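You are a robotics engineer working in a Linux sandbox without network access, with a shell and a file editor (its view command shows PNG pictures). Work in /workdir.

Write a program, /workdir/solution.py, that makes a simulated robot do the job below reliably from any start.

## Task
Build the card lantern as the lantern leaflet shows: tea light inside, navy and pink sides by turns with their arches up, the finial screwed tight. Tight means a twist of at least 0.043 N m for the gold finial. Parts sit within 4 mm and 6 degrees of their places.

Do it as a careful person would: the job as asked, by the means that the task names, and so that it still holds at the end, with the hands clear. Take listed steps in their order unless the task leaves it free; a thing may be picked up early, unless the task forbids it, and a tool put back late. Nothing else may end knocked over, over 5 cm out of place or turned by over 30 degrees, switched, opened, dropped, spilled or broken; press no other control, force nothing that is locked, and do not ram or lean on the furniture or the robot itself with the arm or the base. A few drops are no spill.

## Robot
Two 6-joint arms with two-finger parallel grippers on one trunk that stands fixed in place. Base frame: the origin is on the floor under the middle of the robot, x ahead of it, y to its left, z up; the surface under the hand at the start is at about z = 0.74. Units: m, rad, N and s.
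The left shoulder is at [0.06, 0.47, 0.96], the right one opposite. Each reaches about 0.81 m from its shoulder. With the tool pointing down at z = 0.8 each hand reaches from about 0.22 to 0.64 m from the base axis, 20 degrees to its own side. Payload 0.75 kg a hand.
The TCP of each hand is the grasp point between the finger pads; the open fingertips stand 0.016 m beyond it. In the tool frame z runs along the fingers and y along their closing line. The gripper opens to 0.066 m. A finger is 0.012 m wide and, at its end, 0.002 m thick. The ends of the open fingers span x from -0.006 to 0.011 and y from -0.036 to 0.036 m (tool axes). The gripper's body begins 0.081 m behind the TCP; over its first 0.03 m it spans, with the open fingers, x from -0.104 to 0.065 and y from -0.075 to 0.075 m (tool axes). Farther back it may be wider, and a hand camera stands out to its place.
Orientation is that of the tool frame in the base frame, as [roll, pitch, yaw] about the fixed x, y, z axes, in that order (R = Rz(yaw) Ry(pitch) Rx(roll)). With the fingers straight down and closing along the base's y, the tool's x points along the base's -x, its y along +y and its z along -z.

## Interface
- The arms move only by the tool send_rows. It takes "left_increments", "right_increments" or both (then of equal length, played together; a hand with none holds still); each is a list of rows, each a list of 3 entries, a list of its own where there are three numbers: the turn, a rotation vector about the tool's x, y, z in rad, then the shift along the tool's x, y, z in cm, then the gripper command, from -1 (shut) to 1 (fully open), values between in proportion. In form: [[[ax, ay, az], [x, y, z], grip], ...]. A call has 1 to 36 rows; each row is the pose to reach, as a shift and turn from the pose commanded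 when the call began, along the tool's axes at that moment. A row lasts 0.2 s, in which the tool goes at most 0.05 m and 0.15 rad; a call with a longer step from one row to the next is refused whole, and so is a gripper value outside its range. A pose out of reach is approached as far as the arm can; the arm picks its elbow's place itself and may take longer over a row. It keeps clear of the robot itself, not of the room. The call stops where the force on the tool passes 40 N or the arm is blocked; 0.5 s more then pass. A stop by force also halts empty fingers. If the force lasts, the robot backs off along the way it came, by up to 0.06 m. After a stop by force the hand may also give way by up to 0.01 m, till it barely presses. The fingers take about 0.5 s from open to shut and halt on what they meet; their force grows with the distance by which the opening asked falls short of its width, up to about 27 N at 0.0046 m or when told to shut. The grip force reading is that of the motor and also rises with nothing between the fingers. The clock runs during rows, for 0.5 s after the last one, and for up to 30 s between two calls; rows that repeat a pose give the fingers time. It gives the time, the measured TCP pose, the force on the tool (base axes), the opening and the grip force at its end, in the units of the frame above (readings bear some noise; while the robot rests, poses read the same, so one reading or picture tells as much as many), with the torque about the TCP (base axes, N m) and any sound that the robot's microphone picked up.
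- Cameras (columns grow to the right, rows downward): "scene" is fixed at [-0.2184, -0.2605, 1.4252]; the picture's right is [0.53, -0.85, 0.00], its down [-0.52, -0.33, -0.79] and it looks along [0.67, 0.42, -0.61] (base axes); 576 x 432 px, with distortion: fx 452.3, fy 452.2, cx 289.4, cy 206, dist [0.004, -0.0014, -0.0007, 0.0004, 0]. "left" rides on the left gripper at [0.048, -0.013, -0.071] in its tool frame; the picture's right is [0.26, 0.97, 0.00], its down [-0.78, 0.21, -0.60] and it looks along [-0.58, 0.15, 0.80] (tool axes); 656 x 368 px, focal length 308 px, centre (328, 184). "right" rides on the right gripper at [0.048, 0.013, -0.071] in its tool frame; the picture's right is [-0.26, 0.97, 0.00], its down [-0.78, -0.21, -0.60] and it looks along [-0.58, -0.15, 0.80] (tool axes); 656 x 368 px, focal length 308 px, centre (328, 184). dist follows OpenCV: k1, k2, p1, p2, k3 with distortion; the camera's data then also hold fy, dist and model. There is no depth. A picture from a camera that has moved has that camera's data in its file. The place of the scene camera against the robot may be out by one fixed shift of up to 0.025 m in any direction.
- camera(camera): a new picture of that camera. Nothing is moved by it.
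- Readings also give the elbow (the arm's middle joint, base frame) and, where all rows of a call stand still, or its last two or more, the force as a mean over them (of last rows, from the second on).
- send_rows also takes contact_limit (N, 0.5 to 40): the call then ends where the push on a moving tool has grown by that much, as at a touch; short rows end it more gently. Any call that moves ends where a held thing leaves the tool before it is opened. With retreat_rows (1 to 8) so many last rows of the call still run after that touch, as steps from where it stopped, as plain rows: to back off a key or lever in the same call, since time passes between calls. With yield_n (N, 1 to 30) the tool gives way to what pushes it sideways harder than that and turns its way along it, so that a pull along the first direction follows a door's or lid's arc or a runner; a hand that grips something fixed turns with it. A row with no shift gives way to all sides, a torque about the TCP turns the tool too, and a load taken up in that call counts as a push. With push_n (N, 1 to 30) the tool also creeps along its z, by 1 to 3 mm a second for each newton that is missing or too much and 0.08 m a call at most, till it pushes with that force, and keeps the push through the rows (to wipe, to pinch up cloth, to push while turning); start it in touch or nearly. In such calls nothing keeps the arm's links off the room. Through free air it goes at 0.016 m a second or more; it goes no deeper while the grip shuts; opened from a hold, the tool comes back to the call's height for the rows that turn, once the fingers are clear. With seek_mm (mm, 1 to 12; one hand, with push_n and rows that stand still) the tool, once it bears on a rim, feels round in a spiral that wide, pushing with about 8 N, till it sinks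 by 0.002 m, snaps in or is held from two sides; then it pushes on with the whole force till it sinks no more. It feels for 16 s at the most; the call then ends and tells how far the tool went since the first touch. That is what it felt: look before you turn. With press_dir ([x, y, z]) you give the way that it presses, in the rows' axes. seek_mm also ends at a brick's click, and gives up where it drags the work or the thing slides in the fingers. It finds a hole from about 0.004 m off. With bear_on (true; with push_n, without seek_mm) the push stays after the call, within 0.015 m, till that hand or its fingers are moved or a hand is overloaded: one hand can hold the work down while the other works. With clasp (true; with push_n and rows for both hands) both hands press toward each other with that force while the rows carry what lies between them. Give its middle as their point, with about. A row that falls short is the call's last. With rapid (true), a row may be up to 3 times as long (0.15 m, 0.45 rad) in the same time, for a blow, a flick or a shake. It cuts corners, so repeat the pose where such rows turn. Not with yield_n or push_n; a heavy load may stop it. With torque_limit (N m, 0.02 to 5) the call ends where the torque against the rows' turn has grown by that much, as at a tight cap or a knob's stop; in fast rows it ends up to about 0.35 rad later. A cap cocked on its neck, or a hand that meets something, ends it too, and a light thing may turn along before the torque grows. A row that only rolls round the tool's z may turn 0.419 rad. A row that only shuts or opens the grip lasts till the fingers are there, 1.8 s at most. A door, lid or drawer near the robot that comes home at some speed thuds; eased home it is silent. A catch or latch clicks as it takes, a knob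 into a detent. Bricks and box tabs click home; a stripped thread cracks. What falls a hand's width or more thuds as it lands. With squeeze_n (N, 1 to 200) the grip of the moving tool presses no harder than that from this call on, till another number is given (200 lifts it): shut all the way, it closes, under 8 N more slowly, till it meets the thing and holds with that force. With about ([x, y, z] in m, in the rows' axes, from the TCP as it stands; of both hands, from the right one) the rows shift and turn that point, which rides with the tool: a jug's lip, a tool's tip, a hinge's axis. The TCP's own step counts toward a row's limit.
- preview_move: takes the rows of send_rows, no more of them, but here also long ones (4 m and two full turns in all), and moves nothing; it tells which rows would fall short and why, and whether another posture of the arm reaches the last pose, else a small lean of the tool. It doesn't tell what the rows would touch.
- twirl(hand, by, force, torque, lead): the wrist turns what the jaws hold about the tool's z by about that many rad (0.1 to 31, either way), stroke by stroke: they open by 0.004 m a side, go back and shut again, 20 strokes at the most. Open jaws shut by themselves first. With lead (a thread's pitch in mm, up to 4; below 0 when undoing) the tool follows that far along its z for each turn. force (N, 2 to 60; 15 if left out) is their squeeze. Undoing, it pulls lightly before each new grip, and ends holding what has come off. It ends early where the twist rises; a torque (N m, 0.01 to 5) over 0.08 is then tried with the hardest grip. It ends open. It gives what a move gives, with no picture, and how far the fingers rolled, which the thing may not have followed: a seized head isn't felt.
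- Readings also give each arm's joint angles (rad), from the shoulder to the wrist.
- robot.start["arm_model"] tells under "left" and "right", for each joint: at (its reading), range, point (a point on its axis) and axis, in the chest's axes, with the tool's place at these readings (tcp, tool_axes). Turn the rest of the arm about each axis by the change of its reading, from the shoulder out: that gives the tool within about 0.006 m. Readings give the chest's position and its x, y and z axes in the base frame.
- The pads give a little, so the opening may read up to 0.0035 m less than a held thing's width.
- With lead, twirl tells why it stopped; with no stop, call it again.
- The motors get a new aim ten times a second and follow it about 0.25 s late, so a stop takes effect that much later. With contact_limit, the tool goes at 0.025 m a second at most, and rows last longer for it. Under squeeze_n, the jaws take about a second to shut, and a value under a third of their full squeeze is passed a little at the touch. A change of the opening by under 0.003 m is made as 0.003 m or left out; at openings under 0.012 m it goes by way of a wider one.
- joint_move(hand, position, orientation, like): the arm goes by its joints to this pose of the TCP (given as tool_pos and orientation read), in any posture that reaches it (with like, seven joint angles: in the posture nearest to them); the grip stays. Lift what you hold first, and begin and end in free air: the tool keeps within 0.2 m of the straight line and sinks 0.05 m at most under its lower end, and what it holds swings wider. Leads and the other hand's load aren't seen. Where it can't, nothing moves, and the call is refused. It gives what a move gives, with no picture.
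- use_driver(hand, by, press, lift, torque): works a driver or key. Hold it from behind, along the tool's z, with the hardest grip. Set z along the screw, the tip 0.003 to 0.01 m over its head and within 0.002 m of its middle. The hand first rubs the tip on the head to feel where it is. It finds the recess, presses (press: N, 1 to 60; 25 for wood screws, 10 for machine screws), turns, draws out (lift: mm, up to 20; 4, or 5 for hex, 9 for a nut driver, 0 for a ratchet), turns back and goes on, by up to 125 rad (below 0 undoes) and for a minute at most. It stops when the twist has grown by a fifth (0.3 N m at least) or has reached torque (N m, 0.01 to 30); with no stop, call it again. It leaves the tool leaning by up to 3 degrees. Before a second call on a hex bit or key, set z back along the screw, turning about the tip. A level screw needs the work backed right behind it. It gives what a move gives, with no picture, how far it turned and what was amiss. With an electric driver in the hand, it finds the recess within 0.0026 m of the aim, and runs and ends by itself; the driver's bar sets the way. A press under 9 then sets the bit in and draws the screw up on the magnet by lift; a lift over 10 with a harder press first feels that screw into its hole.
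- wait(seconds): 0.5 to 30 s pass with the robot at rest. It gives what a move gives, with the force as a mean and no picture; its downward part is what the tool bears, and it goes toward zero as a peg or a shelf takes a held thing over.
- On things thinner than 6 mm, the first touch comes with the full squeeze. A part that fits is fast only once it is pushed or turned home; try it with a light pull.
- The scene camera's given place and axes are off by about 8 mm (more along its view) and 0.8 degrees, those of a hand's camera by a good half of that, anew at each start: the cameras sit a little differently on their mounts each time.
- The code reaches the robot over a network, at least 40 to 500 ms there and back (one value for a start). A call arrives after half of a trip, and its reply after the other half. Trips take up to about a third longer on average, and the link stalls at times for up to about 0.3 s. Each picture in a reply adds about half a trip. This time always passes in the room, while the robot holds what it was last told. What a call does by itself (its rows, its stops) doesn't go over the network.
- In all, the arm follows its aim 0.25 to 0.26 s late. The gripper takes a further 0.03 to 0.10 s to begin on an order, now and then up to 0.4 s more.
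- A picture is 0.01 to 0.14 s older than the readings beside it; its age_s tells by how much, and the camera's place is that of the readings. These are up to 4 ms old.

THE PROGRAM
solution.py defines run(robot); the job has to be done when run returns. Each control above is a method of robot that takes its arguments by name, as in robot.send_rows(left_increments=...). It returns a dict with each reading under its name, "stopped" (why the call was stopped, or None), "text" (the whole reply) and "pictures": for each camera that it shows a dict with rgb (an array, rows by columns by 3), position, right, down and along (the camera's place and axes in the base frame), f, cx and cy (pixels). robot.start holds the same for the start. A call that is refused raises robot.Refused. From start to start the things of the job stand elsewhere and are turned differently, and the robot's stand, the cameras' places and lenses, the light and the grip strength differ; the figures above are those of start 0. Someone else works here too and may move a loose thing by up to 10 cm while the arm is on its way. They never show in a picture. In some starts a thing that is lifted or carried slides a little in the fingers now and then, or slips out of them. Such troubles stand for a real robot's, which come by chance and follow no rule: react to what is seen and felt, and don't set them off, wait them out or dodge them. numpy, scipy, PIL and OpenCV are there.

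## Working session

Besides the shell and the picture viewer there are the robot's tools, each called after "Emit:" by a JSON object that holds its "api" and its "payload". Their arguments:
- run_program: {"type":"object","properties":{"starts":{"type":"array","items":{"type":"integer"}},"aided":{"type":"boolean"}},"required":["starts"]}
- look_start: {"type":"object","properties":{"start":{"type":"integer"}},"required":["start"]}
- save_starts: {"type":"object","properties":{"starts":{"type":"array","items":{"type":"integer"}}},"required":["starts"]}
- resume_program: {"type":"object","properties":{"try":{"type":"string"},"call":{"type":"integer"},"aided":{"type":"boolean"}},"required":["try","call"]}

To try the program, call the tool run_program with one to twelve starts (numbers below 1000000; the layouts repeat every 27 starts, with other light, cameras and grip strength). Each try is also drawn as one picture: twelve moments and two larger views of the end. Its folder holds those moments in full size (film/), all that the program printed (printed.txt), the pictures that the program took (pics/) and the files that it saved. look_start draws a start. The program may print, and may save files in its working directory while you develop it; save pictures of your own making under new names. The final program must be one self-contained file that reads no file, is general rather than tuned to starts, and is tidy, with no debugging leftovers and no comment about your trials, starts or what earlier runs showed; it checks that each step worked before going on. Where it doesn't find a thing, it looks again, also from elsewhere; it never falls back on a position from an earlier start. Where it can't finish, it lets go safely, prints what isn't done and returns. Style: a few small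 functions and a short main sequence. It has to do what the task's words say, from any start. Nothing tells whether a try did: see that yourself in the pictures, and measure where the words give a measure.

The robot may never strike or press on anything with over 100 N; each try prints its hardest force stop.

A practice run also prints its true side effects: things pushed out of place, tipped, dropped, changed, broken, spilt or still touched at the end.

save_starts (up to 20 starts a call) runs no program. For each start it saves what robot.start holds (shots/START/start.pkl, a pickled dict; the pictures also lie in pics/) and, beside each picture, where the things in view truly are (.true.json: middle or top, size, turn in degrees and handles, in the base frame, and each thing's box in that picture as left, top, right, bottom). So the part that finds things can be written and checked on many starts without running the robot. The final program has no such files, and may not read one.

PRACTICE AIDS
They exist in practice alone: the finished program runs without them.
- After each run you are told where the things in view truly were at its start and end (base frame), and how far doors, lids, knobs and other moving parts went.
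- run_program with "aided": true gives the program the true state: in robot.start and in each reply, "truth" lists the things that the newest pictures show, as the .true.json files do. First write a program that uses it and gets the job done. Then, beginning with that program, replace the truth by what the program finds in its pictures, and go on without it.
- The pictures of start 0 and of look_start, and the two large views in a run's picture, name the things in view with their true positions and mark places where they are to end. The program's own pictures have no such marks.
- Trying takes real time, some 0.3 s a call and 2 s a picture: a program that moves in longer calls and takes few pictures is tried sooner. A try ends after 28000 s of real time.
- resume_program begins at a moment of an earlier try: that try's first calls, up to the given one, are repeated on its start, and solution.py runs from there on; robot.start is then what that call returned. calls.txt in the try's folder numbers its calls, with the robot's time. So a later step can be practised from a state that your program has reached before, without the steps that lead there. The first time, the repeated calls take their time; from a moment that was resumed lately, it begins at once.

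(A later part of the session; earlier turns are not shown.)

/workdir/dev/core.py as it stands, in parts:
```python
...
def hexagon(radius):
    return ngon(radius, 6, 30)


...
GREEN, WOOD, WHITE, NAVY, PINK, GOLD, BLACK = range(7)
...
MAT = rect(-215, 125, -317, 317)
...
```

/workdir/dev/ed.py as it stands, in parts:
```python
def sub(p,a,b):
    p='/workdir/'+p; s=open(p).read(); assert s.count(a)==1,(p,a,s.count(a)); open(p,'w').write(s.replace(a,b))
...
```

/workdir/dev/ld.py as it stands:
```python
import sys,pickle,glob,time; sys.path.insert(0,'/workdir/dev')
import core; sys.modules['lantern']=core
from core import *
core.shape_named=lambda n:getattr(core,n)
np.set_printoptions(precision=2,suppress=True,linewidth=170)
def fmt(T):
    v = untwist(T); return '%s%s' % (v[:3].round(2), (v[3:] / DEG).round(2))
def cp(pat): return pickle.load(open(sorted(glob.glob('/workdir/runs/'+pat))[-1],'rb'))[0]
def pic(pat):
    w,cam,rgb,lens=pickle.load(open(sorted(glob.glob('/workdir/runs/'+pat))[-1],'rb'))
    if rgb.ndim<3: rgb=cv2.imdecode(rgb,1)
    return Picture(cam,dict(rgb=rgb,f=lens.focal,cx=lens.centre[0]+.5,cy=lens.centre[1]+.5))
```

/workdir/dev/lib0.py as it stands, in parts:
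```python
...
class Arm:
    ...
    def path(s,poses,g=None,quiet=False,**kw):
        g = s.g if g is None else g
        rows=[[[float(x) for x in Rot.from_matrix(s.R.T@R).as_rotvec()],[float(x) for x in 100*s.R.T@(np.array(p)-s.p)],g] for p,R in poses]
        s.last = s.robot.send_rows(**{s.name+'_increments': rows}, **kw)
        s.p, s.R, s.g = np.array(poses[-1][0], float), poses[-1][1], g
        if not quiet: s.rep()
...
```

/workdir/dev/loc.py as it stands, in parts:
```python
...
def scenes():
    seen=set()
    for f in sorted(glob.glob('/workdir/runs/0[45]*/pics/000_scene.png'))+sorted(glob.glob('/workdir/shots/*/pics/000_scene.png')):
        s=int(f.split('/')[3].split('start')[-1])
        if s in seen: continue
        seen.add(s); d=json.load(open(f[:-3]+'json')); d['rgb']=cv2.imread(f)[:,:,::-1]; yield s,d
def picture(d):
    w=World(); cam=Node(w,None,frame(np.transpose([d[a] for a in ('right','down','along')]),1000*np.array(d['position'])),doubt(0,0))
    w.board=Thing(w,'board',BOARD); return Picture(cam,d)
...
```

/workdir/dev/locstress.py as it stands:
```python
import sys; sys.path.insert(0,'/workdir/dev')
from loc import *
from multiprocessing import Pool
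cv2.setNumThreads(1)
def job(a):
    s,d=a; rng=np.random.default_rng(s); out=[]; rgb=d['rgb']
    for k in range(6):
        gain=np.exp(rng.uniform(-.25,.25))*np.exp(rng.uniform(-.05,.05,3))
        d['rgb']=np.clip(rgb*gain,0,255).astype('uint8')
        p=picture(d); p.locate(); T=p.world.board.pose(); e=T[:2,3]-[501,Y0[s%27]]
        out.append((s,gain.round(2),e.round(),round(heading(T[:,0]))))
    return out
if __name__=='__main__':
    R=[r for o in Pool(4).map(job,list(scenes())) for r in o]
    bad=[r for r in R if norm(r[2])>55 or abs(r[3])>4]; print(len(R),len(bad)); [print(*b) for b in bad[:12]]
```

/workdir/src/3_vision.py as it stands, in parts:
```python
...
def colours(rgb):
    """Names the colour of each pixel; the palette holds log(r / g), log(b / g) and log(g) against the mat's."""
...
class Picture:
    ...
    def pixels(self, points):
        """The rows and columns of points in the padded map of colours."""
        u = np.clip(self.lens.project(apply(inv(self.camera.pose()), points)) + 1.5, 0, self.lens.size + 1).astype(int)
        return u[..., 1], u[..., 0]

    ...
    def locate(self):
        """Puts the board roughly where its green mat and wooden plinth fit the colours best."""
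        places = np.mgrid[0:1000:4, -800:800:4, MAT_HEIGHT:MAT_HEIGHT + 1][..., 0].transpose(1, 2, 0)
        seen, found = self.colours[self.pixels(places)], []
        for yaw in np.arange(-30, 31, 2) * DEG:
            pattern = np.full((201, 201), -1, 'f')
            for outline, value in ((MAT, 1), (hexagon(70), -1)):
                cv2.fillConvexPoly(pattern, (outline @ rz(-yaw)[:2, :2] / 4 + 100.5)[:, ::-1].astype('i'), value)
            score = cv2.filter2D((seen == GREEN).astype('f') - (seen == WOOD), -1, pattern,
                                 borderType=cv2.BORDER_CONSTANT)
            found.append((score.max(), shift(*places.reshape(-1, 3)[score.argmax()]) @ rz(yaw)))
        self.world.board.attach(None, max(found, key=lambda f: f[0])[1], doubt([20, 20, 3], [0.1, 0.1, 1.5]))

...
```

View /workdir/dev/a.png

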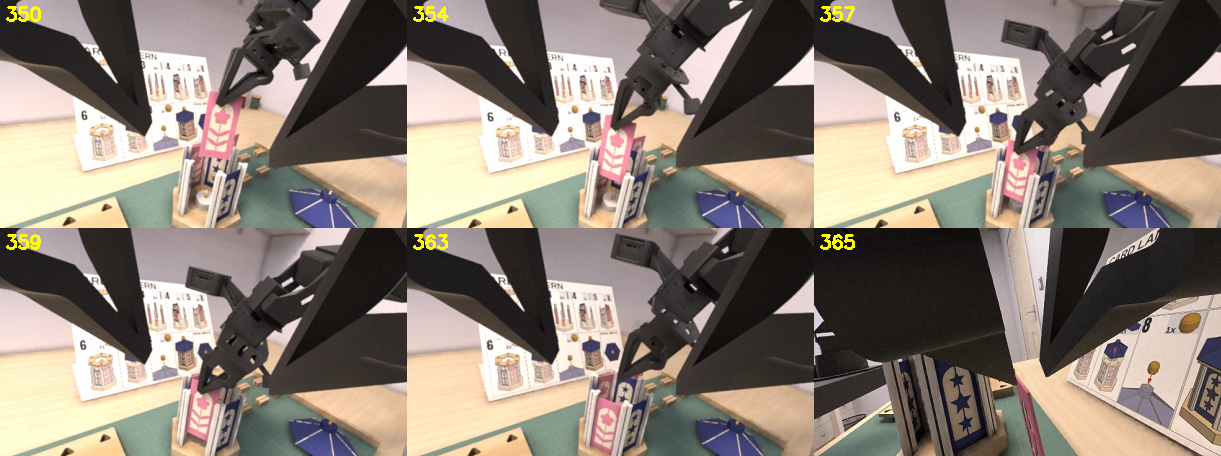

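```bash
cd /workdir; cat > /tmp/e.py <<'E'
import sys; sys.path.insert(0,'dev')
from ed import *
sub('src/3_vision.py','''        seen, found = self.colours[self.pixels(places)], []
''','''        seen, found = self.colours[self.pixels(places)], []
        green = (seen == GREEN).astype('f') - np.isin(seen, (WOOD, WHITE))
''')
sub('src/3_vision.py','''            pattern = np.full((201, 201), -1, 'f')
            for outline, value in ((MAT, 1), (hexagon(70), -1)):''','''            pattern = np.zeros((201, 201), 'f')
            for outline, value in ((1.1 * MAT, -1), (MAT, 1), (hexagon(70), -2)):''')
sub('src/3_vision.py','''            score = cv2.filter2D((seen == GREEN).astype('f') - (seen == WOOD), -1, pattern,
                                 borderType=cv2.BORDER_CONSTANT)
''','''            score = cv2.filter2D(green, -1, pattern, borderType=cv2.BORDER_CONSTANT)
''')
E
python /tmp/e.py; python mk.py; python dev/locstress.py; python dev/loc.py | awk '{print $1,$2,$3,$4,$5}' | tr '\n' ';'; ls runs/058_start325/pics | grep png | awk -F_ '$1>384' | head -12 | tr '\n' ' '; sed -n 329,350p runs/058_start325/calls.txt | awk '{printf "%s@%.1f%s ",$1,$2,substr($4,1,1)}'
```

```text
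498 7
13 [0.81 0.84 0.8 ] [-141. -206.] -4
13 [0.97 1.04 1.01] [-177. -210.] 28
13 [0.91 0.93 0.89] [-141. -206.] -4
12 [1.26 1.16 1.22] [479. 658.] -30
16 [0.86 0.88 0.88] [ 75. 218.] -22
302 [1.25 1.15 1.25] [335. 742.] -30
372 [0.81 0.88 0.82] [255. 342.] 28
7 [ 3. -38.] 0.0;9 [-17. -24.] 0.0 20674;14 [27. -6.] 0.0 15533;23 [-9. 34.] -2.0 24873;101 [19. 30.] 2.0 6540;104 [27. 10.] 0.0 18267;106 [-33. -10.] 0.0 22820;26 [-25. 26.] 2.0 8366;200 [27. 10.] 0.0 21153;202 [-29. -30.] 0.0 22452;203 [-25. -22.] 2.0 15729;204 [27. 10.] -2.0 22316;206 [ -9. -42.] 0.0;210 [-9. 34.] 2.0 23442;303 [ 23. -16.] 0.0;305 [27. -8.] 0.0 18729;313 [-29. 10.] 0.0 11792;314 [-45. -2.] 0.0 26698;325 [-1. 40.] 0.0 34095;372 [ 15. -26.] 0.0;83    ;385_left.png 388_left.png 400_left.png 401_left.png 404_left.png 406_left.png 408_left.png 410_left.png 413_left.png 415_right.png 417_right.png 419_right.png 329@747.8s 330@748.0c 331@753.0s 332@753.1c 333@754.5s 334@755.8s 335@758.3s 336@758.4c 337@760.5s 338@764.1s 339@764.2c 340@766.7s 341@767.5s 342@768.8s 343@770.8s 344@772.0s 345@779.8s 346@784.0s 347@785.9s 348@786.8j 349@788.8s 350@789.0c 
```

```bash
cd /workdir; cat > /tmp/x.py <<'E'
import sys; sys.path.insert(0,'/workdir/dev')
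from loc import *
C=np.array([[0,160,0],[120,180,220],[255,255,255],[120,0,0],[180,100,255],[0,215,255],[0,0,0]],'uint8')
G={13:[0.97,1.04,1.01],12:[1.26,1.16,1.22],372:[0.81,0.88,0.82]}; ims=[]
for s,d in scenes():
    if s in G:
        d['rgb']=np.clip(d['rgb']*G[s],0,255).astype('uint8'); ims.append(np.vstack([d['rgb'][:,:,::-1],C[picture(d).colours][1:-1,1:-1]]))
a=cv2.resize(np.hstack(ims),None,fx=.45,fy=.45,interpolation=cv2.INTER_AREA)
b=np.vstack([cv2.resize(cv2.imread('/workdir/runs/058_start325/pics/%s.png'%n)[::-1,::-1],(346,a.shape[0]//2),interpolation=cv2.INTER_AREA) for n in ('400_left','406_left')])
cv2.imwrite('/workdir/dev/a.png',np.hstack([a[:b.shape[0]],b]))
E
python /tmp/x.py
```

```text
(no output)
```

View /workdir/dev/a.png

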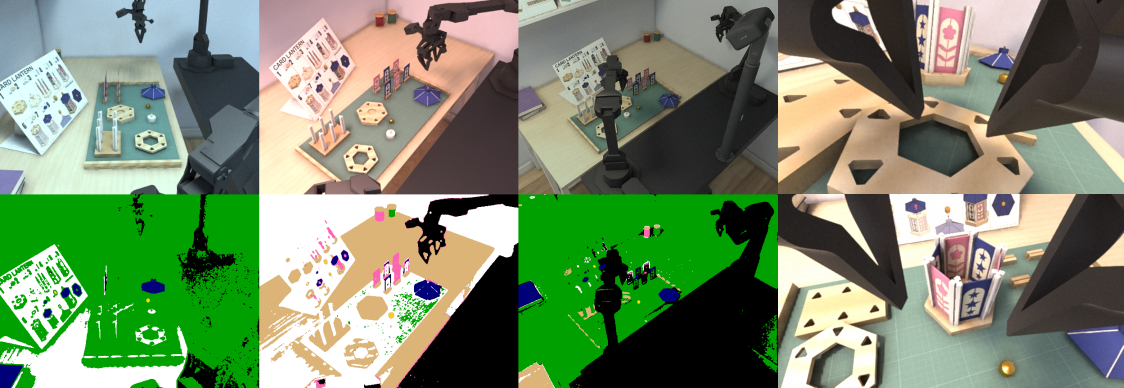

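```bash
cd /workdir && ls && wc -l src/*.py && cat src/1_geometry.py src/2_*.py
```

```text
dev
mk.py
pics
runs
shots
solution.py
src
start0
  186 src/1_geometry.py
  155 src/2_parts.py
  369 src/3_vision.py
  158 src/4_arm.py
  146 src/5_plan.py
  282 src/6_hands.py
  362 src/7_steps.py
  119 src/8_main.py
 1777 total
"""Builds the card lantern with two arms.

Both hand cameras match edge models of the parts, and one Kalman filter keeps
the poses of all things together with the errors of the arms and cameras.
Lengths are in mm, poses are 4 x 4 matrices.
"""
from itertools import product

import cv2
import numpy as np
from scipy.ndimage import gaussian_filter1d
from scipy.spatial.transform import Rotation

EYE = np.eye(4)
DEG = np.pi / 180
RNG = np.random.default_rng(0)


class Trouble(Exception):
    """A step did not work."""


# ---------------------------------------------------------------- geometry

def shift(x=0., y=0., z=0.):
    return np.array([[1, 0, 0, x], [0, 1, 0, y], [0, 0, 1, z], [0, 0, 0, 1.]])


def rx(a):
    c, s = np.cos(a), np.sin(a)
    return np.array([[1, 0, 0, 0], [0, c, -s, 0], [0, s, c, 0], [0, 0, 0, 1]])


def ry(a):
    c, s = np.cos(a), np.sin(a)
    return np.array([[c, 0, s, 0], [0, 1, 0, 0], [-s, 0, c, 0], [0, 0, 0, 1]])


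def rz(a):
    c, s = np.cos(a), np.sin(a)
    return np.array([[c, -s, 0, 0], [s, c, 0, 0], [0, 0, 1, 0], [0, 0, 0, 1]])


def frame(axes, origin):
    u, _, v = np.linalg.svd(axes)
    T = shift(*origin)
    T[:3, :3] = u @ v
    return T


def inv(T):
    out = shift(*(-T[:3, 3] @ T[:3, :3]))
    out[:3, :3] = T[:3, :3].T
    return out


def apply(T, points):
    return np.asarray(points) @ T[:3, :3].T + T[:3, 3]


def twist(v):
    """The pose for a shift v[:3] and a rotation vector v[3:]."""
    T = shift(*v[:3])
    T[:3, :3] = cv2.Rodrigues(np.array(v[3:], float))[0]
    return T


def untwist(T):
    return np.concatenate([T[:3, 3], Rotation.from_matrix(T[:3, :3]).as_rotvec()])


def norm(v):
    return np.linalg.norm(v, axis=-1)


def unit(v):
    return v / (norm(v)[..., None] + 1e-12)


def heading(v):
    return np.arctan2(v[1], v[0]) / DEG


def lever(points):
    """How points move with a small twist: an array of 3 x 6 matrices."""
    axes = np.broadcast_to(np.eye(3), (len(points), 3, 3))
    return np.concatenate([axes, np.cross(axes, points[:, None]).swapaxes(1, 2)], 2)


def ngon(radius, n, phase=0.):
    a = phase * DEG + 2 * np.pi * np.arange(n) / n
    return radius * np.c_[np.cos(a), np.sin(a)]


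def hexagon(radius):
    return ngon(radius, 6, 30)


def rect(x0, x1, y0, y1):
    return np.array([[x0, y0], [x1, y0], [x1, y1], [x0, y1]], float)


def trigon(face, corner):
    """A triangle with cut corners, by the distances of its faces and corner flats."""
    half = (corner - face / 2) / np.sin(60 * DEG)
    return np.vstack([[[face, -half], [face, half]] @ rz(120 * DEG * k)[:2, :2].T for k in range(3)])


class Shape:
    """Edges to find in pictures, and convex solids that hide things or are in the way.

    An edge holds its two ends, the normals of its two faces, whether it shows
    only as an outline, and its slack: how far the real edge may lie off it.
    The solids have points on their edges and core points, which show the colour.
    """

    def __init__(self, colour=None):
        self.colour, self.edges, self.solids = colour, np.zeros((0, 14)), []
        self.points, self.core = np.zeros((0, 3)), np.zeros((0, 3))

    def add(self, a, b, n1, n2, smooth, slack):
        one = np.ones((len(a), 1))
        self.edges = np.r_[self.edges, np.c_[a, b, n1 * one, n2 * one, smooth * one[:, 0], slack * one]]

    def lines(self, corners, T, slack, closed=True):
        """Lines on the face that lies in the x-y plane of T."""
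        a = apply(T, np.c_[corners, np.zeros(len(corners))])
        ends = (a, np.roll(a, -1, 0)) if closed else (a[::2], a[1::2])
        self.add(*ends, T[:3, 2], T[:3, 2], False, slack)
        return self

    def loft(self, sections, T=EYE, slack=None, skip=(), solid=True):
        """A body through sections (outline, height); without slack it has no edges to find."""
        rings = [apply(T, np.c_[p, np.full(len(p), z)]) for p, z in sections]
        ends = [np.roll(r, -1, 0) for r in rings]
        sides = [unit(np.cross(ends[k] - rings[k] + ends[k + 1] - rings[k + 1], rings[k + 1] - rings[k]))
                 for k in range(len(rings) - 1)]
        up = np.tile(T[:3, 2], (len(rings[0]), 1))
        faces = [-up, *sides, up]
        around = [(rings[k], ends[k], faces[k], faces[k + 1]) for k in range(len(rings))]
        along = [(rings[k], rings[k + 1], np.roll(n, 1, 0), n) for k, n in enumerate(sides)]
        for k, (a, b, n1, n2) in enumerate(around + along):
            if slack is not None and k not in skip:
                self.add(a, b, n1, n2, (n1 * n2).sum(1) > 0.9, slack)
            if solid and (k < len(rings) or len(a) < 12):
                steps = np.linspace(0, 1, int(norm(b - a).max() / 6) + 2)[:-1, None, None]
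                points = (a + steps * (b - a)).reshape(-1, 3)
                self.points = np.r_[self.points, points]
                self.core = np.r_[self.core, 0.85 * points[::3] + 0.15 * np.vstack(rings).mean(0)]
        if solid:
            n, p = np.vstack([*sides, -up[0], up[0]]), np.vstack([*rings[:-1], rings[0][0], rings[-1][0]])
            self.solids.append(np.c_[n, -(n * p).sum(1)])
        return self

    def prism(self, outline, z0, z1, T=EYE, slack=None, **kw):
        return self.loft([(outline, z0), (outline, z1)], T, slack, **kw)


class Bulk:
    """The solids of several shapes at their poses."""

    def __init__(self, placed):
        solids = [s @ back for shape, T in placed for back in [inv(T)] for s in shape.solids]
        self.planes = np.vstack(solids).astype('f')
        self.starts = np.cumsum([0] + [len(s) for s in solids[:-1]])
        self.points = np.vstack([apply(T, shape.points) for shape, T in placed])

    def heights(self, points):
        return self.planes[:, :3] @ points.T.astype('f') + self.planes[:, 3:]

    def distance(self, points):
        return np.maximum.reduceat(self.heights(points), self.starts).min(0)

    def gap(self, other):
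        def near(a, b):
            close = ((a.points > b.points.min(0) - 40) & (a.points < b.points.max(0) + 40)).all(1)
            return b.distance(a.points[close]).min(initial=40)
        return min(near(self, other), near(other, self))

    def hides(self, points, eye):
        a, b = self.heights(eye[None]) + 0.3, self.heights(points) + 0.3
        t = a / (a - b + np.float32(1e-9))
        enter = np.maximum.reduceat(np.where(a > 0, np.where(b > 0, 2, t), 0), self.starts)
        leave = np.minimum.reduceat(np.where((a <= 0) & (b > 0), t, 1), self.starts)
        return ((0 < enter) & (enter < leave)).any(0)


# ------------------------------------------------- the kit and the robot's body

GREEN, WOOD, WHITE, NAVY, PINK, GOLD, BLACK = range(7)
PALETTE = np.array([[0, 0, 0], [.32, -.14, .2], [.23, .05, .2], [.13, .55, -.7], [.6, .16, -.4], [.4, -.6, -.35],
                    [.2, .08, -1.2]])
MAT_HEIGHT, PLINTH_TOP, POST_LENGTH, CARD_HEIGHT, BOSS_TOP, STUD_TOP = 750., 18., 121., 100., 52.5, 60.
SOCKETS = [rz((30 + 60 * k) * DEG) @ shift(52) for k in range(6)]
RECESS, CROWN = shift(z=13), shift(z=PLINTH_TOP + CARD_HEIGHT)
SIDES = [rz(60 * k * DEG) @ shift(45.03, 0, PLINTH_TOP) for k in range(6)]
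STAND = [shift(x, y) @ rz(np.pi) for x in (17, 75) for y in (160, 212, 264)]
RACK = [shift(x, y) for x in (13, 79) for y in (-130, -206, -282)]
RING_REST = shift(-117, 205, 9)
MAT = rect(-215, 125, -317, 317)


def plinth_shape():
    s = Shape(WOOD).prism(hexagon(70), 0, PLINTH_TOP, slack=0.05, skip=[0])
    for T in SOCKETS:
        s.lines(trigon(5.8, 8.8), T @ shift(z=PLINTH_TOP), 0.05)
    return s.lines(ngon(19.6, 32), shift(z=PLINTH_TOP), 0.1)


def board_shape():
    """The board with all that is fixed on it; its origin is under the plinth's middle."""
    s = Shape().prism(rect(-1, 93.2, 142, 282), 0, 18, slack=0.2, skip=[0])
    for T in RACK:
        s.prism(rect(-8.5, 8.5, -19, 19), 0, 16, T)
    for y in (-330, 317):
        s.prism(rect(-215, 125, y, y + 13), 0, 14)
    return s.lines([[125, -300], [125, 300], [-215, -300], [-215, 300]], EYE, 1., closed=False)


def post_shape():
    s = Shape().prism(trigon(5.5, 8.5), 0, POST_LENGTH, slack=0.05)
    for k in range(3):
        s.lines([[z, y] for y in (-1.2, 1.2) for z in (0, -POST_LENGTH)],
                rz(120 * DEG * k) @ shift(5.5) @ ry(90 * DEG), 0.1, closed=False)
    return s


def card_shape():
    s = Shape().prism(rect(-1, 1, -23, 23), 0, CARD_HEIGHT, slack=0.05)
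    s.edges[:, 12] = True
    window = np.r_[[[-15, 11], [15, 11]], ngon(15, 16)[:9] + [0, 72]]
    for face in (90, 270):
        s.lines(window, rz(face * DEG) @ rx(90 * DEG) @ shift(z=0.8), 0.15)
    return s


def ring_shape():
    s = Shape(WOOD).prism(hexagon(68), 0, 7, slack=0.05, solid=False).lines(hexagon(34), shift(z=7), 0.05)
    for k, T in enumerate(SOCKETS):
        s.lines(trigon(6.07, 9.07), T @ shift(z=7), 0.05)
        s.prism(np.array([[29.4, -17], [58.9, -34], [58.9, 34], [29.4, 17]]), 0, 7, rz(60 * DEG * k))
    return s


def roof_shape():
    s = Shape(NAVY).loft([(hexagon(70.8), 6.9), (hexagon(70.8), 8.8), (hexagon(14.9), 38.7)],
                         slack=0.15, skip=[2, 3, 4])
    s.prism(hexagon(14.9), 38.7, BOSS_TOP, slack=0.1).prism(ngon(2.9, 12), BOSS_TOP, STUD_TOP, slack=0.2)
    for k in range(6):
        s.lines([[x, y] for y in (-1, 1) for x in (2, 61)],
                rz((30 + 60 * k) * DEG) @ shift(14.9, 0, 39) @ ry(28.1 * DEG), 0.3, closed=False)
    return s.prism(hexagon(33), 0, 6.9)


def tea_light_shape():
    return Shape(WHITE).prism(ngon(18.5, 32), 0, 17.5, slack=0.2).prism(ngon(4, 6), 17.5, 36)


def finial_shape():
    profile = (9.2, 3.6), (11, 7.5), (11, 14.3), (9.05, 19.2), (4.8, 21.3), (0.5, 22.1)
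    s = Shape(GOLD).loft([(ngon(r, 20), z) for r, z in profile], slack=0.15, skip=[5])
    return s.prism(ngon(7.8, 20), 0, 3.6, slack=0.15, skip=[1])


def finger_shape(side):
    base, knee, tip = [(rect(x0, x1, *sorted([0, thick * side])), z)
                       for x0, x1, thick, z in ((-27, 27, 28, -80), (-20, 21, 24, -40), (-1.7, 8.7, 2, 16))]
    return Shape().loft([base, knee]).loft([knee, tip])


def tips_shape():
    s = Shape()
    for side in (1, -1):
        s.loft([(rect(-11.6, 15.2, *sorted([35.5 * side, 46.9 * side])), -15),
                (rect(-1.5, 8.5, *sorted([33 * side, 34.6 * side])), 16)], slack=0.4, skip=[0])
    s.edges[:, 12] = True
    return s


BOARD, PLINTH, POST, CARD, RING = board_shape(), plinth_shape(), post_shape(), card_shape(), ring_shape()
ROOF, TEA_LIGHT, FINIAL = roof_shape(), tea_light_shape(), finial_shape()
ROOM = Shape().prism(rect(-260, 400, -600, 700), -60, 0).loft(
    [(rect(185, 400, -500, 600), 0), (rect(260, 400, -500, 600), 350)])
ROOM.points = ROOM.points[:1]

FINGERS, OPEN_TIPS = {1: finger_shape(1), -1: finger_shape(-1)}, tips_shape()
PALM = Shape().prism(rect(-22, 22, -75, 75), -108, -75).prism(rect(-30, 24, -28, 28), -225, -80)
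PALM.prism(rect(-104, -25, -32, 32), -137, -92).prism(rect(20, 65, -25, 25), -97, -74)
LINK = Shape().prism(rect(-30, 30, -35, 35), -20, 300)
HAND_CAMERA = {side: frame([[.25573 * s, -.77551, -.57722], [.96675, .20508 * s, .15277 * s], [0, -.59709, .80217]],
                           [48.12, -12.72 * s, -70.74]) for side, s in (('left', 1), ('right', -1))}


def hand_parts(tool, opening):
    return [(PALM, tool), *[(finger, tool @ shift(y=side * opening / 2)) for side, finger in FINGERS.items()]]


class Chain:
    """The kinematics of one arm."""

    LOW = np.array([-3., -1.8, 0.35, -3., -1.8, -3.])
    HIGH = np.array([3., 1.21, 3., 3., 2.15, 3.])
    SOFTNESS = np.array([7, 7, 4, 30, 9, 50])
    ELBOW, FOREARM, HAND = np.array([59.55, 0, 300]), 300., 199.7

    def __init__(self, shoulder):
        self.shoulder = shoulder

    def links(self, q):
        upper = shift(*self.shoulder) @ rz(q[0]) @ ry(q[1])
        fore = upper @ shift(*self.ELBOW) @ ry(q[2])
        return upper, fore, fore @ shift(z=self.FOREARM) @ rz(q[3]) @ ry(q[4]) @ rz(q[5]) @ shift(z=self.HAND)

    def tool(self, q):
        return self.links(q)[2]

    def solve(self, T, near):
        """The joint angles for a tool pose that are nearest to `near`, or None."""
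        w = T[:3, 3] - self.HAND * T[:3, 2] - self.shoulder
        a, b, lean = norm(self.ELBOW), self.FOREARM, np.arctan2(self.ELBOW[0], self.ELBOW[2])
        cos = (w @ w - a * a - b * b) / (2 * a * b)
        if cos > 1:
            return None
        bend, pan = np.arccos(max(cos, -1)), np.arctan2(w[1], w[0])
        rise = np.arctan2(np.hypot(w[0], w[1]), w[2]) - np.arctan2(b * np.sin(bend), a + b * np.cos(bend))
        M = (rz(pan) @ ry(rise + bend)).T @ T
        q = np.array([pan, rise - lean, bend + lean, np.arctan2(M[1, 2], M[0, 2]),
                      np.arccos(np.clip(M[2, 2], -1, 1)), np.arctan2(M[2, 1], -M[2, 0])])
        both = (np.array([q, q * [1, 1, 1, 1, -1, 1] + [0, 0, 0, np.pi, 0, np.pi]]) + np.pi) % (2 * np.pi) - np.pi
        return both[np.abs(both - near).sum(1).argmin()]

    def sag(self, q):
        """How far gravity pulls each joint off its command."""
        elbow = (self.ELBOW[0] * np.cos(q[1]) + self.ELBOW[2] * np.sin(q[1])) / 1000
        s, c = np.sin(q[1] + q[2]), np.cos(q[1] + q[2])
        hand = s * np.cos(q[4]) + c * np.cos(q[3]) * np.sin(q[4])
        fore = 3.31 * s + 0.74 * hand
        roll = -0.74 * s * np.sin(q[3]) * np.sin(q[4])
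        pitch = 0.74 * (c * np.sin(q[4]) + s * np.cos(q[3]) * np.cos(q[4]))
        return np.array([0, 3.05 * (fore + 19.1 * elbow), 1.75 * fore, 20 * roll, 2 + 4 * pitch, 0]) / 1000
```

```bash
cd /workdir && cat src/3_vision.py
```

```text
# ------------------------------------------------------------------ estimation

class World:
    """A Kalman filter over the poses of the things and the errors of the arms and cameras."""

    def __init__(self):
        self.x, self.P = np.zeros(0), np.zeros((0, 0))
        self.things, self.arms, self.board, self.plinth, self.plan = [], [], None, None, None

    def states(self, sigmas):
        index = len(self.x) + np.arange(len(sigmas))
        self.x, self.P = np.pad(self.x, (0, len(index))), np.pad(self.P, (0, len(index)))
        self.loosen(index, sigmas)
        return index

    def loosen(self, index, sigmas, keep=0.):
        """Forgets all but the share `keep` of these states and adds the doubt `sigmas`."""
        self.P = self.P.copy()
        self.x[index] *= keep
        self.P[index] *= keep
        self.P[:, index] *= keep
        self.P[index, index] += np.square(sigmas)

    def relative(self, a, b):
        """The pose of b in a, and how it changes with the states."""
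        A, B = a.pose(self.x), b.pose(self.x)
        T, J = inv(A) @ B, np.zeros((6, len(self.x)))
        in_a, in_b = set(a.depends()), set(b.depends())
        for i in in_a | in_b:
            x = self.x.copy()
            x[i] += 1e-5
            D = inv(T) @ inv(a.pose(x) if i in in_a else A) @ (b.pose(x) if i in in_b else B) / 1e-5
            J[:, i] = *D[:3, 3], D[2, 1], D[0, 2], D[1, 0]
        return T, J

    def covariance(self, a, b):
        J = self.relative(a, b)[1]
        return J @ self.P @ J.T

    def gain(self, J, H, P):
        return P @ J.T @ np.linalg.inv(np.eye(6) + H @ J @ P @ J.T)

    def fuse(self, a, b, seen, H, pull):
        """Takes in a pose of b in a, with the curvature H and the slope `pull` of its likelihood."""
        prior = self.x
        for _ in range(3):
            T, J = self.relative(a, b)
            K = self.gain(J, H, self.P)
            self.x = prior + K @ (pull + H @ (untwist(inv(T) @ seen) + J @ (self.x - prior)))
        self.P = self.P - K @ H @ J @ self.P
        self.P = (self.P + self.P.T) / 2

    def named(self, name, parent=None):
        return [t for t in self.things if t.name == name and parent in (None, t.parent)]

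    def placed(self, without=()):
        return [(t.shape, t.pose()) for t in self.things if t not in without and (t.parent or t is self.board)]


def doubt(mm, degrees):
    return np.r_[np.broadcast_to(mm, 3), np.broadcast_to(degrees, 3) * DEG]


class Node:
    """A frame with an uncertain pose in its parent's frame."""

    def __init__(self, world, parent, rest, sigmas):
        self.world, self.parent, self.rest, self.index = world, parent, rest, world.states(sigmas)

    def depends(self):
        return [*self.index, *(self.parent.depends() if self.parent else [])]

    def local(self, x=None):
        return self.rest @ twist((self.world.x if x is None else x)[self.index])

    def pose(self, x=None):
        return (self.parent.pose(x) if self.parent else EYE) @ self.local(x)

    def attach(self, parent, rest, sigmas):
        self.parent, self.rest = parent, rest
        self.world.loosen(self.index, sigmas)


class Thing(Node):
    """A part of the kit. It has no parent while its place is not known."""

    def __init__(self, world, name, shape, parent=None, rest=EYE, sigmas=np.zeros(6)):
        super().__init__(world, parent, rest, sigmas)
        self.name, self.shape, self.source = name, shape, (parent, rest)
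        world.things.append(self)

    def loose(self):
        """Whether it lies free on the board; the posts and sides stand in holders."""
        return self.parent is self.world.board and self.shape not in (POST, CARD)

    def put_back(self):
        """Takes it to be where it was picked up."""
        self.attach(*self.source, doubt([1, 1, 0.5], [1, 1.5, 2]))

    def leeway(self):
        """The states by which it can slide, in the fingers or on the board, and how far."""
        if self.loose():
            return self.index, doubt([7, 7, 0], [0, 0, 6])
        for arm in self.world.arms:
            if arm.held is self:
                return arm.pads.index, doubt([5, 0.2, 5], [1, 6, 1])
        return None

    def turn(self, R):
        """Turns the thing's frame by one of its symmetries."""
        world, A = self.world, np.kron(np.eye(2), R[:3, :3].T)
        self.rest, world.x[self.index] = self.rest @ R, A @ world.x[self.index]
        world.P[self.index] = A @ world.P[self.index]
        world.P[:, self.index] = world.P[:, self.index] @ A.T


class Lens:
    """Projects the edges of shapes into a camera's picture."""

    def __init__(self, focal, centre, size):
        self.focal, self.centre, self.size = focal, np.array(centre) - 0.5, np.array(size)

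    def project(self, points):
        return self.focal * points[..., :2] / np.maximum(points[..., 2:], 1) + self.centre

    def samples(self, shape, T, step=3.):
        """Points on the edges that face the camera: (edge, point, pixel, normal in the picture)."""
        a, b, n1, n2 = np.split(shape.edges[:, :12], 4, 1)
        view = inv(T)[:3, 3] - (a + b) / 2
        front1, front2 = (view * n1).sum(1) > 0, (view * n2).sum(1) > 0
        A, B = apply(T, a), apply(T, b)
        length = np.clip(norm(self.project(A) - self.project(B)), 1e-3, 600)
        shown = np.where(shape.edges[:, 12] > 0, front1 != front2, front1 | front2) & (length > 1.5)
        count = shown * np.clip((length - 3) // step, 1, 120 // step).astype(int)
        edge = np.repeat(np.arange(len(a)), count)
        rank = np.arange(len(edge)) - np.repeat(np.cumsum(count) - count, count)
        t = 0.5 + ((rank + 0.5) / count[edge] - 0.5) * np.maximum(1 - 3 / length[edge], 0)
        points = a[edge] + (b - a)[edge] * t[:, None]
        seen = apply(T, points)
        pixels = self.project(seen)
        along = unit(self.project(seen + 1e-3 * (B - A)[edge]) - pixels)
        keep = (seen[:, 2] > 20) & (pixels > 4).all(1) & (pixels < self.size - 5).all(1)
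        return edge[keep], points[keep], pixels[keep], along[keep, ::-1] * [-1, 1]

    def flow(self, T, points):
        """How the pixels of points move with a small twist of their thing."""
        p = apply(T, points)
        slope = np.concatenate([np.broadcast_to(np.eye(2), (len(p), 2, 2)), -p[:, :2, None] / p[:, 2:, None]], 2)
        return self.focal / p[:, 2:, None] * slope @ T[:3, :3] @ lever(points)

    def visible(self, shape, T, others, step=3.):
        """The samples that neither the shape itself nor `others` (in the camera's frame) hide."""
        found = self.samples(shape, T, step)
        points, eye = apply(T, found[1]), np.zeros(3)
        keep = ~Bulk([(shape, T)]).hides(points, eye)
        keep[keep] = ~others.hides(points[keep], eye)
        return [v[keep] for v in found]

    def slack(self, shape, T, edge, points):
        """How many pixels the real edges may lie off these samples."""
        return shape.edges[edge, 13] * self.focal / apply(T, points)[:, 2]

    def weights(self, shape, T, edge, points, pixels, normals):
        """The weight of each sample: none where edges crowd, and little for each of many on one edge."""
        apart = pixels[:, None] - pixels
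        across, along = (apart * normals[:, None]).sum(2), (apart * normals[:, None, ::-1] * [1, -1]).sum(2)
        crowded = ((np.abs(across) < 2.2) & (np.abs(along) < 2) & (np.abs(normals @ normals.T) > 0.98)
                   & (edge[:, None] != edge)).any(1)
        bias = 0.1 ** 2 + self.slack(shape, T, edge, points) ** 2
        return np.where(crowded, 0.03, 1) / (0.2 ** 2 + bias * np.bincount(edge)[edge])


def colours(rgb):
    """Names the colour of each pixel; the palette holds log(r / g), log(b / g) and log(g) against the mat's."""
    r, g, b = np.log(cv2.GaussianBlur(rgb, (0, 0), 0.8) + 6).transpose(2, 0, 1)
    tint, glare = np.dstack([r - g, b - g, g]), g > np.log(235)
    mat = (2 * g - r - b > 0.15) & (r - b < 0.2) & (g > 4) & ~glare
    tint -= np.median(tint[mat], 0) if mat.sum() > 2000 else (-0.15, -0.1, 4.9)
    distances = norm((tint[:, :, None] - PALETTE) * [1, 1, 0.2])
    distances[glare, GREEN] = np.inf
    return distances.argmin(2)


class Picture:
    """One picture, in which the things' edges are found and their poses measured."""

    def __init__(self, camera, data):
        rgb, focal, centre = np.ascontiguousarray(data['rgb']), data['f'], (data['cx'], data['cy'])
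        if 'dist' in data:
            given = np.array([[focal, 0, centre[0]], [0, data['fy'], centre[1]], [0, 0, 1]])
            wanted = np.array([[focal, 0, centre[0]], [0, focal, centre[1]], [0, 0, 1]])
            rgb = cv2.undistort(rgb, given, np.array(data['dist']), None, wanted)
        self.camera, self.world, self.rgb = camera, camera.world, rgb.astype('f')
        self.lens = Lens(focal, centre, rgb.shape[1::-1])
        self.linear = 200 * (self.rgb / 200) ** 2.2
        soft = cv2.GaussianBlur(self.rgb, (0, 0), 0.8)
        gx, gy = cv2.Sobel(soft, -1, 1, 0) / 8, cv2.Sobel(soft, -1, 0, 1) / 8
        xx, xy, yy = (gx * gx).sum(2), (gx * gy).sum(2), (gy * gy).sum(2)
        strength, angle = np.sqrt(xx + yy), np.arctan2(2 * xy, xx - yy)
        strength = strength ** 2 / (strength ** 2 + 7 ** 2)
        self.oriented = np.dstack([strength * np.exp(4 * np.cos(angle - k * np.pi / 4) - 4)
                                   for k in range(8)]).astype('f')
        self.blurred, self.colours = {}, np.pad(colours(self.rgb), 1, constant_values=BLACK)

    def pixels(self, points):
        """The rows and columns of points in the padded map of colours."""
        u = np.clip(self.lens.project(apply(inv(self.camera.pose()), points)) + 1.5, 0, self.lens.size + 1).astype(int)
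        return u[..., 1], u[..., 0]

    def shows(self, thing):
        """The colours where the thing should be in view."""
        points = apply(thing.pose(), thing.shape.core)
        found = self.colours[self.pixels(points)]
        return found[(found != BLACK) & ~self.others(thing).hides(apply(inv(self.camera.pose()), points), np.zeros(3))]

    def lacks(self, thing):
        """Whether the thing's edges should be in view and are not."""
        return 0 < self.fit(thing, thing.shape, self.others(thing))[0] < 0.35

    def locate(self):
        """Puts the board roughly where its green mat and wooden plinth fit the colours best."""
        places = np.mgrid[0:1000:4, -800:800:4, MAT_HEIGHT:MAT_HEIGHT + 1][..., 0].transpose(1, 2, 0)
        seen, found = self.colours[self.pixels(places)], []
        green = (seen == GREEN).astype('f') - np.isin(seen, (WOOD, WHITE))
        for yaw in np.arange(-30, 31, 2) * DEG:
            pattern = np.zeros((201, 201), 'f')
            for outline, value in ((1.1 * MAT, -1), (MAT, 1), (hexagon(70), -2)):
                cv2.fillConvexPoly(pattern, (outline @ rz(-yaw)[:2, :2] / 4 + 100.5)[:, ::-1].astype('i'), value)
            score = cv2.filter2D(green, -1, pattern, borderType=cv2.BORDER_CONSTANT)
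            found.append((score.max(), shift(*places.reshape(-1, 3)[score.argmax()]) @ rz(yaw)))
        self.world.board.attach(None, max(found, key=lambda f: f[0])[1], doubt([20, 20, 3], [0.1, 0.1, 1.5]))

    def spot(self, thing):
        """Searches the mat for a patch of the thing's colour and size and measures it there; tells whether it did."""
        world, board, shape, free = self.world, self.world.board, thing.shape, self.colours.astype('uint8')
        if shape.colour is None:
            return False
        for other, T in world.placed([thing, board]):
            corners = np.c_[self.pixels(apply(T, other.points))[::-1]].astype('i')
            cv2.fillConvexPoly(free, cv2.convexHull(corners), BLACK)
        size = norm(shape.points[:, :2]).max()
        places = np.mgrid[-225:126:4, -310:311:4, 0:1].reshape(3, -1).T
        core, rim = [free[self.pixels(apply(board.pose(), places[:, None] + p))]
                     for p in (shape.core[::2], np.c_[ngon(size + 5, 24), np.full(24, 8)])]
        score = (np.where(core == shape.colour, 1, -0.5 * (core != BLACK)).mean(1)
                 + 0.4 * np.where(rim == GREEN, 1, -1 * (rim == shape.colour)).mean(1))
        trace(' spot', thing.name, '%.2f' % score.max(), places[score.argmax()])
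        before = thing.parent, thing.rest, world.x.copy(), world.P
        if score.max() > 0.7:
            thing.attach(board, shift(*places[score.argmax()]), doubt([4 + size / 10] * 2 + [0.2], [0.2, 0.2, 17]))
            if self.measure(thing, 0.55):
                return True
        thing.parent, thing.rest, world.x, world.P = before
        return False

    def evidence(self, pixels, normals, blur):
        """How much of an edge of the right direction lies near these pixels."""
        if blur not in self.blurred:
            near = cv2.GaussianBlur(self.oriented, (0, 0), blur)
            self.blurred[blur] = np.pad(np.sqrt(near * (0.6 + blur) / 1.6), ((1, 1), (1, 1), (0, 0)))
        way = np.round(np.arctan2(normals[:, 1], normals[:, 0]) * 8 / np.pi).astype(int) % 8
        u = np.clip(pixels + 1.5, 0, self.lens.size + 1).astype(int)
        return self.blurred[blur][u[..., 1], u[..., 0], way]

    def offsets(self, pixels, normals, reach):
        """How far along each normal the nearest clear edge lies; nan where there is none."""
        s = np.arange(-reach - 2, reach + 2.1, 0.5)
        line = pixels[:, None] + normals[:, None] * s[:, None]
        side = normals[:, None, ::-1] * [1, -1]
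        profile = sum(cv2.remap(self.linear, (line + k * side).astype('f'), None, cv2.INTER_CUBIC)
                      for k in (-1, 0, 1)) / 3
        g = 2 * norm(gaussian_filter1d(profile, 1.2, axis=1, order=1))
        contrast = (g / np.sqrt(np.maximum(norm(profile), 4)))[:, 1:-1]
        a, b, c = g[:, :-2], g[:, 1:-1], g[:, 2:]
        at = s[1:-1] + 0.25 * np.clip((a - c) / np.minimum(a - 2 * b + c, -1e-6), -2, 2)
        score = ((b > a) & (b >= c) & (contrast > 0.3) & (np.abs(at) <= reach)) \
            * np.sqrt(np.minimum(contrast, 2)) * np.exp(-(at / reach) ** 2)
        best = score.argmax(1)[:, None]
        return np.where(score.max(1) > 0, np.take_along_axis(at, best, 1)[:, 0], np.nan)

    def search(self, shape, T, S, others):
        """Likely poses within the doubt S round T, by annealing a swarm on the edge evidence."""
        _, points, pixels, normals = self.lens.visible(shape, T, others)
        if len(points) < 12:
            return []
        some = RNG.permutation(len(points))[:250]
        points, normals, root = points[some], normals[some], np.linalg.cholesky(S + 1e-12 * np.eye(6))
        J = (normals[:, None] @ self.lens.flow(T, points))[:, 0]
        _, spread, axes = np.linalg.svd(J @ root, full_matrices=False)
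        spread, root = spread / np.sqrt(len(points)), root @ axes.T
        if norm(spread) < 0.7:
            return [T]
        swarm = RNG.normal(size=(1500, 6)) * 1.3
        for blur in [b for b in (8, 8, 4, 4, 2, 2) if b < 0.6 * norm(spread)] + [1, 1, 0.5]:
            moves = swarm @ root.T
            turns = T[:3, :3] @ Rotation.from_rotvec(moves[:, 3:]).as_matrix()
            turned = points.astype('f') @ turns.swapaxes(1, 2).astype('f')
            pixels = self.lens.project(turned + apply(T, moves[:, :3])[:, None].astype('f'))
            score = self.evidence(pixels, normals, blur).mean(1) - 0.003 * (swarm ** 2).sum(1)
            best = swarm[np.argsort(-score)[:50]]
            jitter = RNG.normal(size=(1000, 6)) * np.minimum(0.6 * blur / (spread + 1e-9), 0.5)
            swarm = np.r_[best, np.tile(best, (20, 1)) + jitter]
        picks = [best[0]]
        for pick in [np.zeros(6), *best]:
            if len(picks) < 4 and min(norm((pick - p) * spread) for p in picks) > 1.5:
                picks.append(pick)
        return [T @ twist(root @ p) for p in picks]

    def refine(self, shape, T, expected, S, others):
        """Fits the edges closely.

        Gives the share of them found (less for a far pose), the pose, and the curvature and slope of its likelihood.
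        """
        stiff = np.linalg.inv(S + 1e-12 * np.eye(6))
        for reach in (3.5, 2.5, 2):
            edge, points, pixels, normals = self.lens.visible(shape, T, others)
            if len(points) < 12:
                return 0, T, None, None
            found, slack = self.offsets(pixels, normals, reach), self.lens.slack(shape, T, edge, points)
            weight = self.lens.weights(shape, T, edge, points, pixels, normals) * np.isfinite(found)
            aims = pixels + np.nan_to_num(found)[:, None] * normals
            for _ in range(3):
                miss = ((aims - self.lens.project(apply(T, points))) * normals).sum(1)
                J = (normals[:, None] @ self.lens.flow(T, points))[:, 0]
                WJ = J.T * weight / (1 + (miss / np.hypot(0.3 * reach - 0.25, slack)) ** 2)
                step = np.linalg.solve(WJ @ J + stiff, WJ @ miss + stiff @ untwist(inv(T) @ expected))
                T = T @ twist(step)
        good = np.isfinite(found) * np.exp(-(miss / np.hypot(0.8, slack / 2)) ** 2)
        off = untwist(inv(expected) @ T)
        return good.mean() - 0.002 * off @ stiff @ off, T, WJ @ J, WJ @ (miss - J @ step)

    def others(self, thing):
        placed = self.world.placed([thing]) + [part for arm in self.world.arms for part in arm.parts()]
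        back = inv(self.camera.pose())
        return Bulk([(shape, back @ T) for shape, T in placed])

    def fit(self, node, shape, others):
        T, J = self.world.relative(self.camera, node)
        S = J @ self.world.P @ J.T
        fits = [self.refine(shape, start, T, S, others) for start in self.search(shape, T, S, others)]
        share, *fit = max(fits, key=lambda f: f[0], default=[0])
        trace('fit', self, node, share, T, S, fit)
        return share, fit

    def fingertips(self):
        """Measures by the open fingertips how the camera sits on its hand."""
        share, fit = self.fit(self.camera.parent, OPEN_TIPS, Bulk([(LINK, shift(z=-1000))]))
        if share > 0.65:
            self.world.fuse(self.camera, self.camera.parent, *fit)

    def measure(self, thing, least=0.5, slid=True):
        """Measures the thing's pose, also if it has slid unnoticed; tells whether it was seen."""
        if thing.parent is None and thing is not self.world.board:
            return False
        world, others = self.world, self.others(thing)
        share, fit = self.fit(thing, thing.shape, others)
        if slid and 0 < share < 0.75 and thing.leeway():
            before = world.P
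            world.loosen(*thing.leeway(), 1)
            wider = self.fit(thing, thing.shape, others)
            if wider[0] > max(share + 0.1, least + 0.1):
                share, fit = wider
            else:
                world.P = before
        if share >= least:
            world.fuse(self.camera, thing, *fit)
        return share >= least
```

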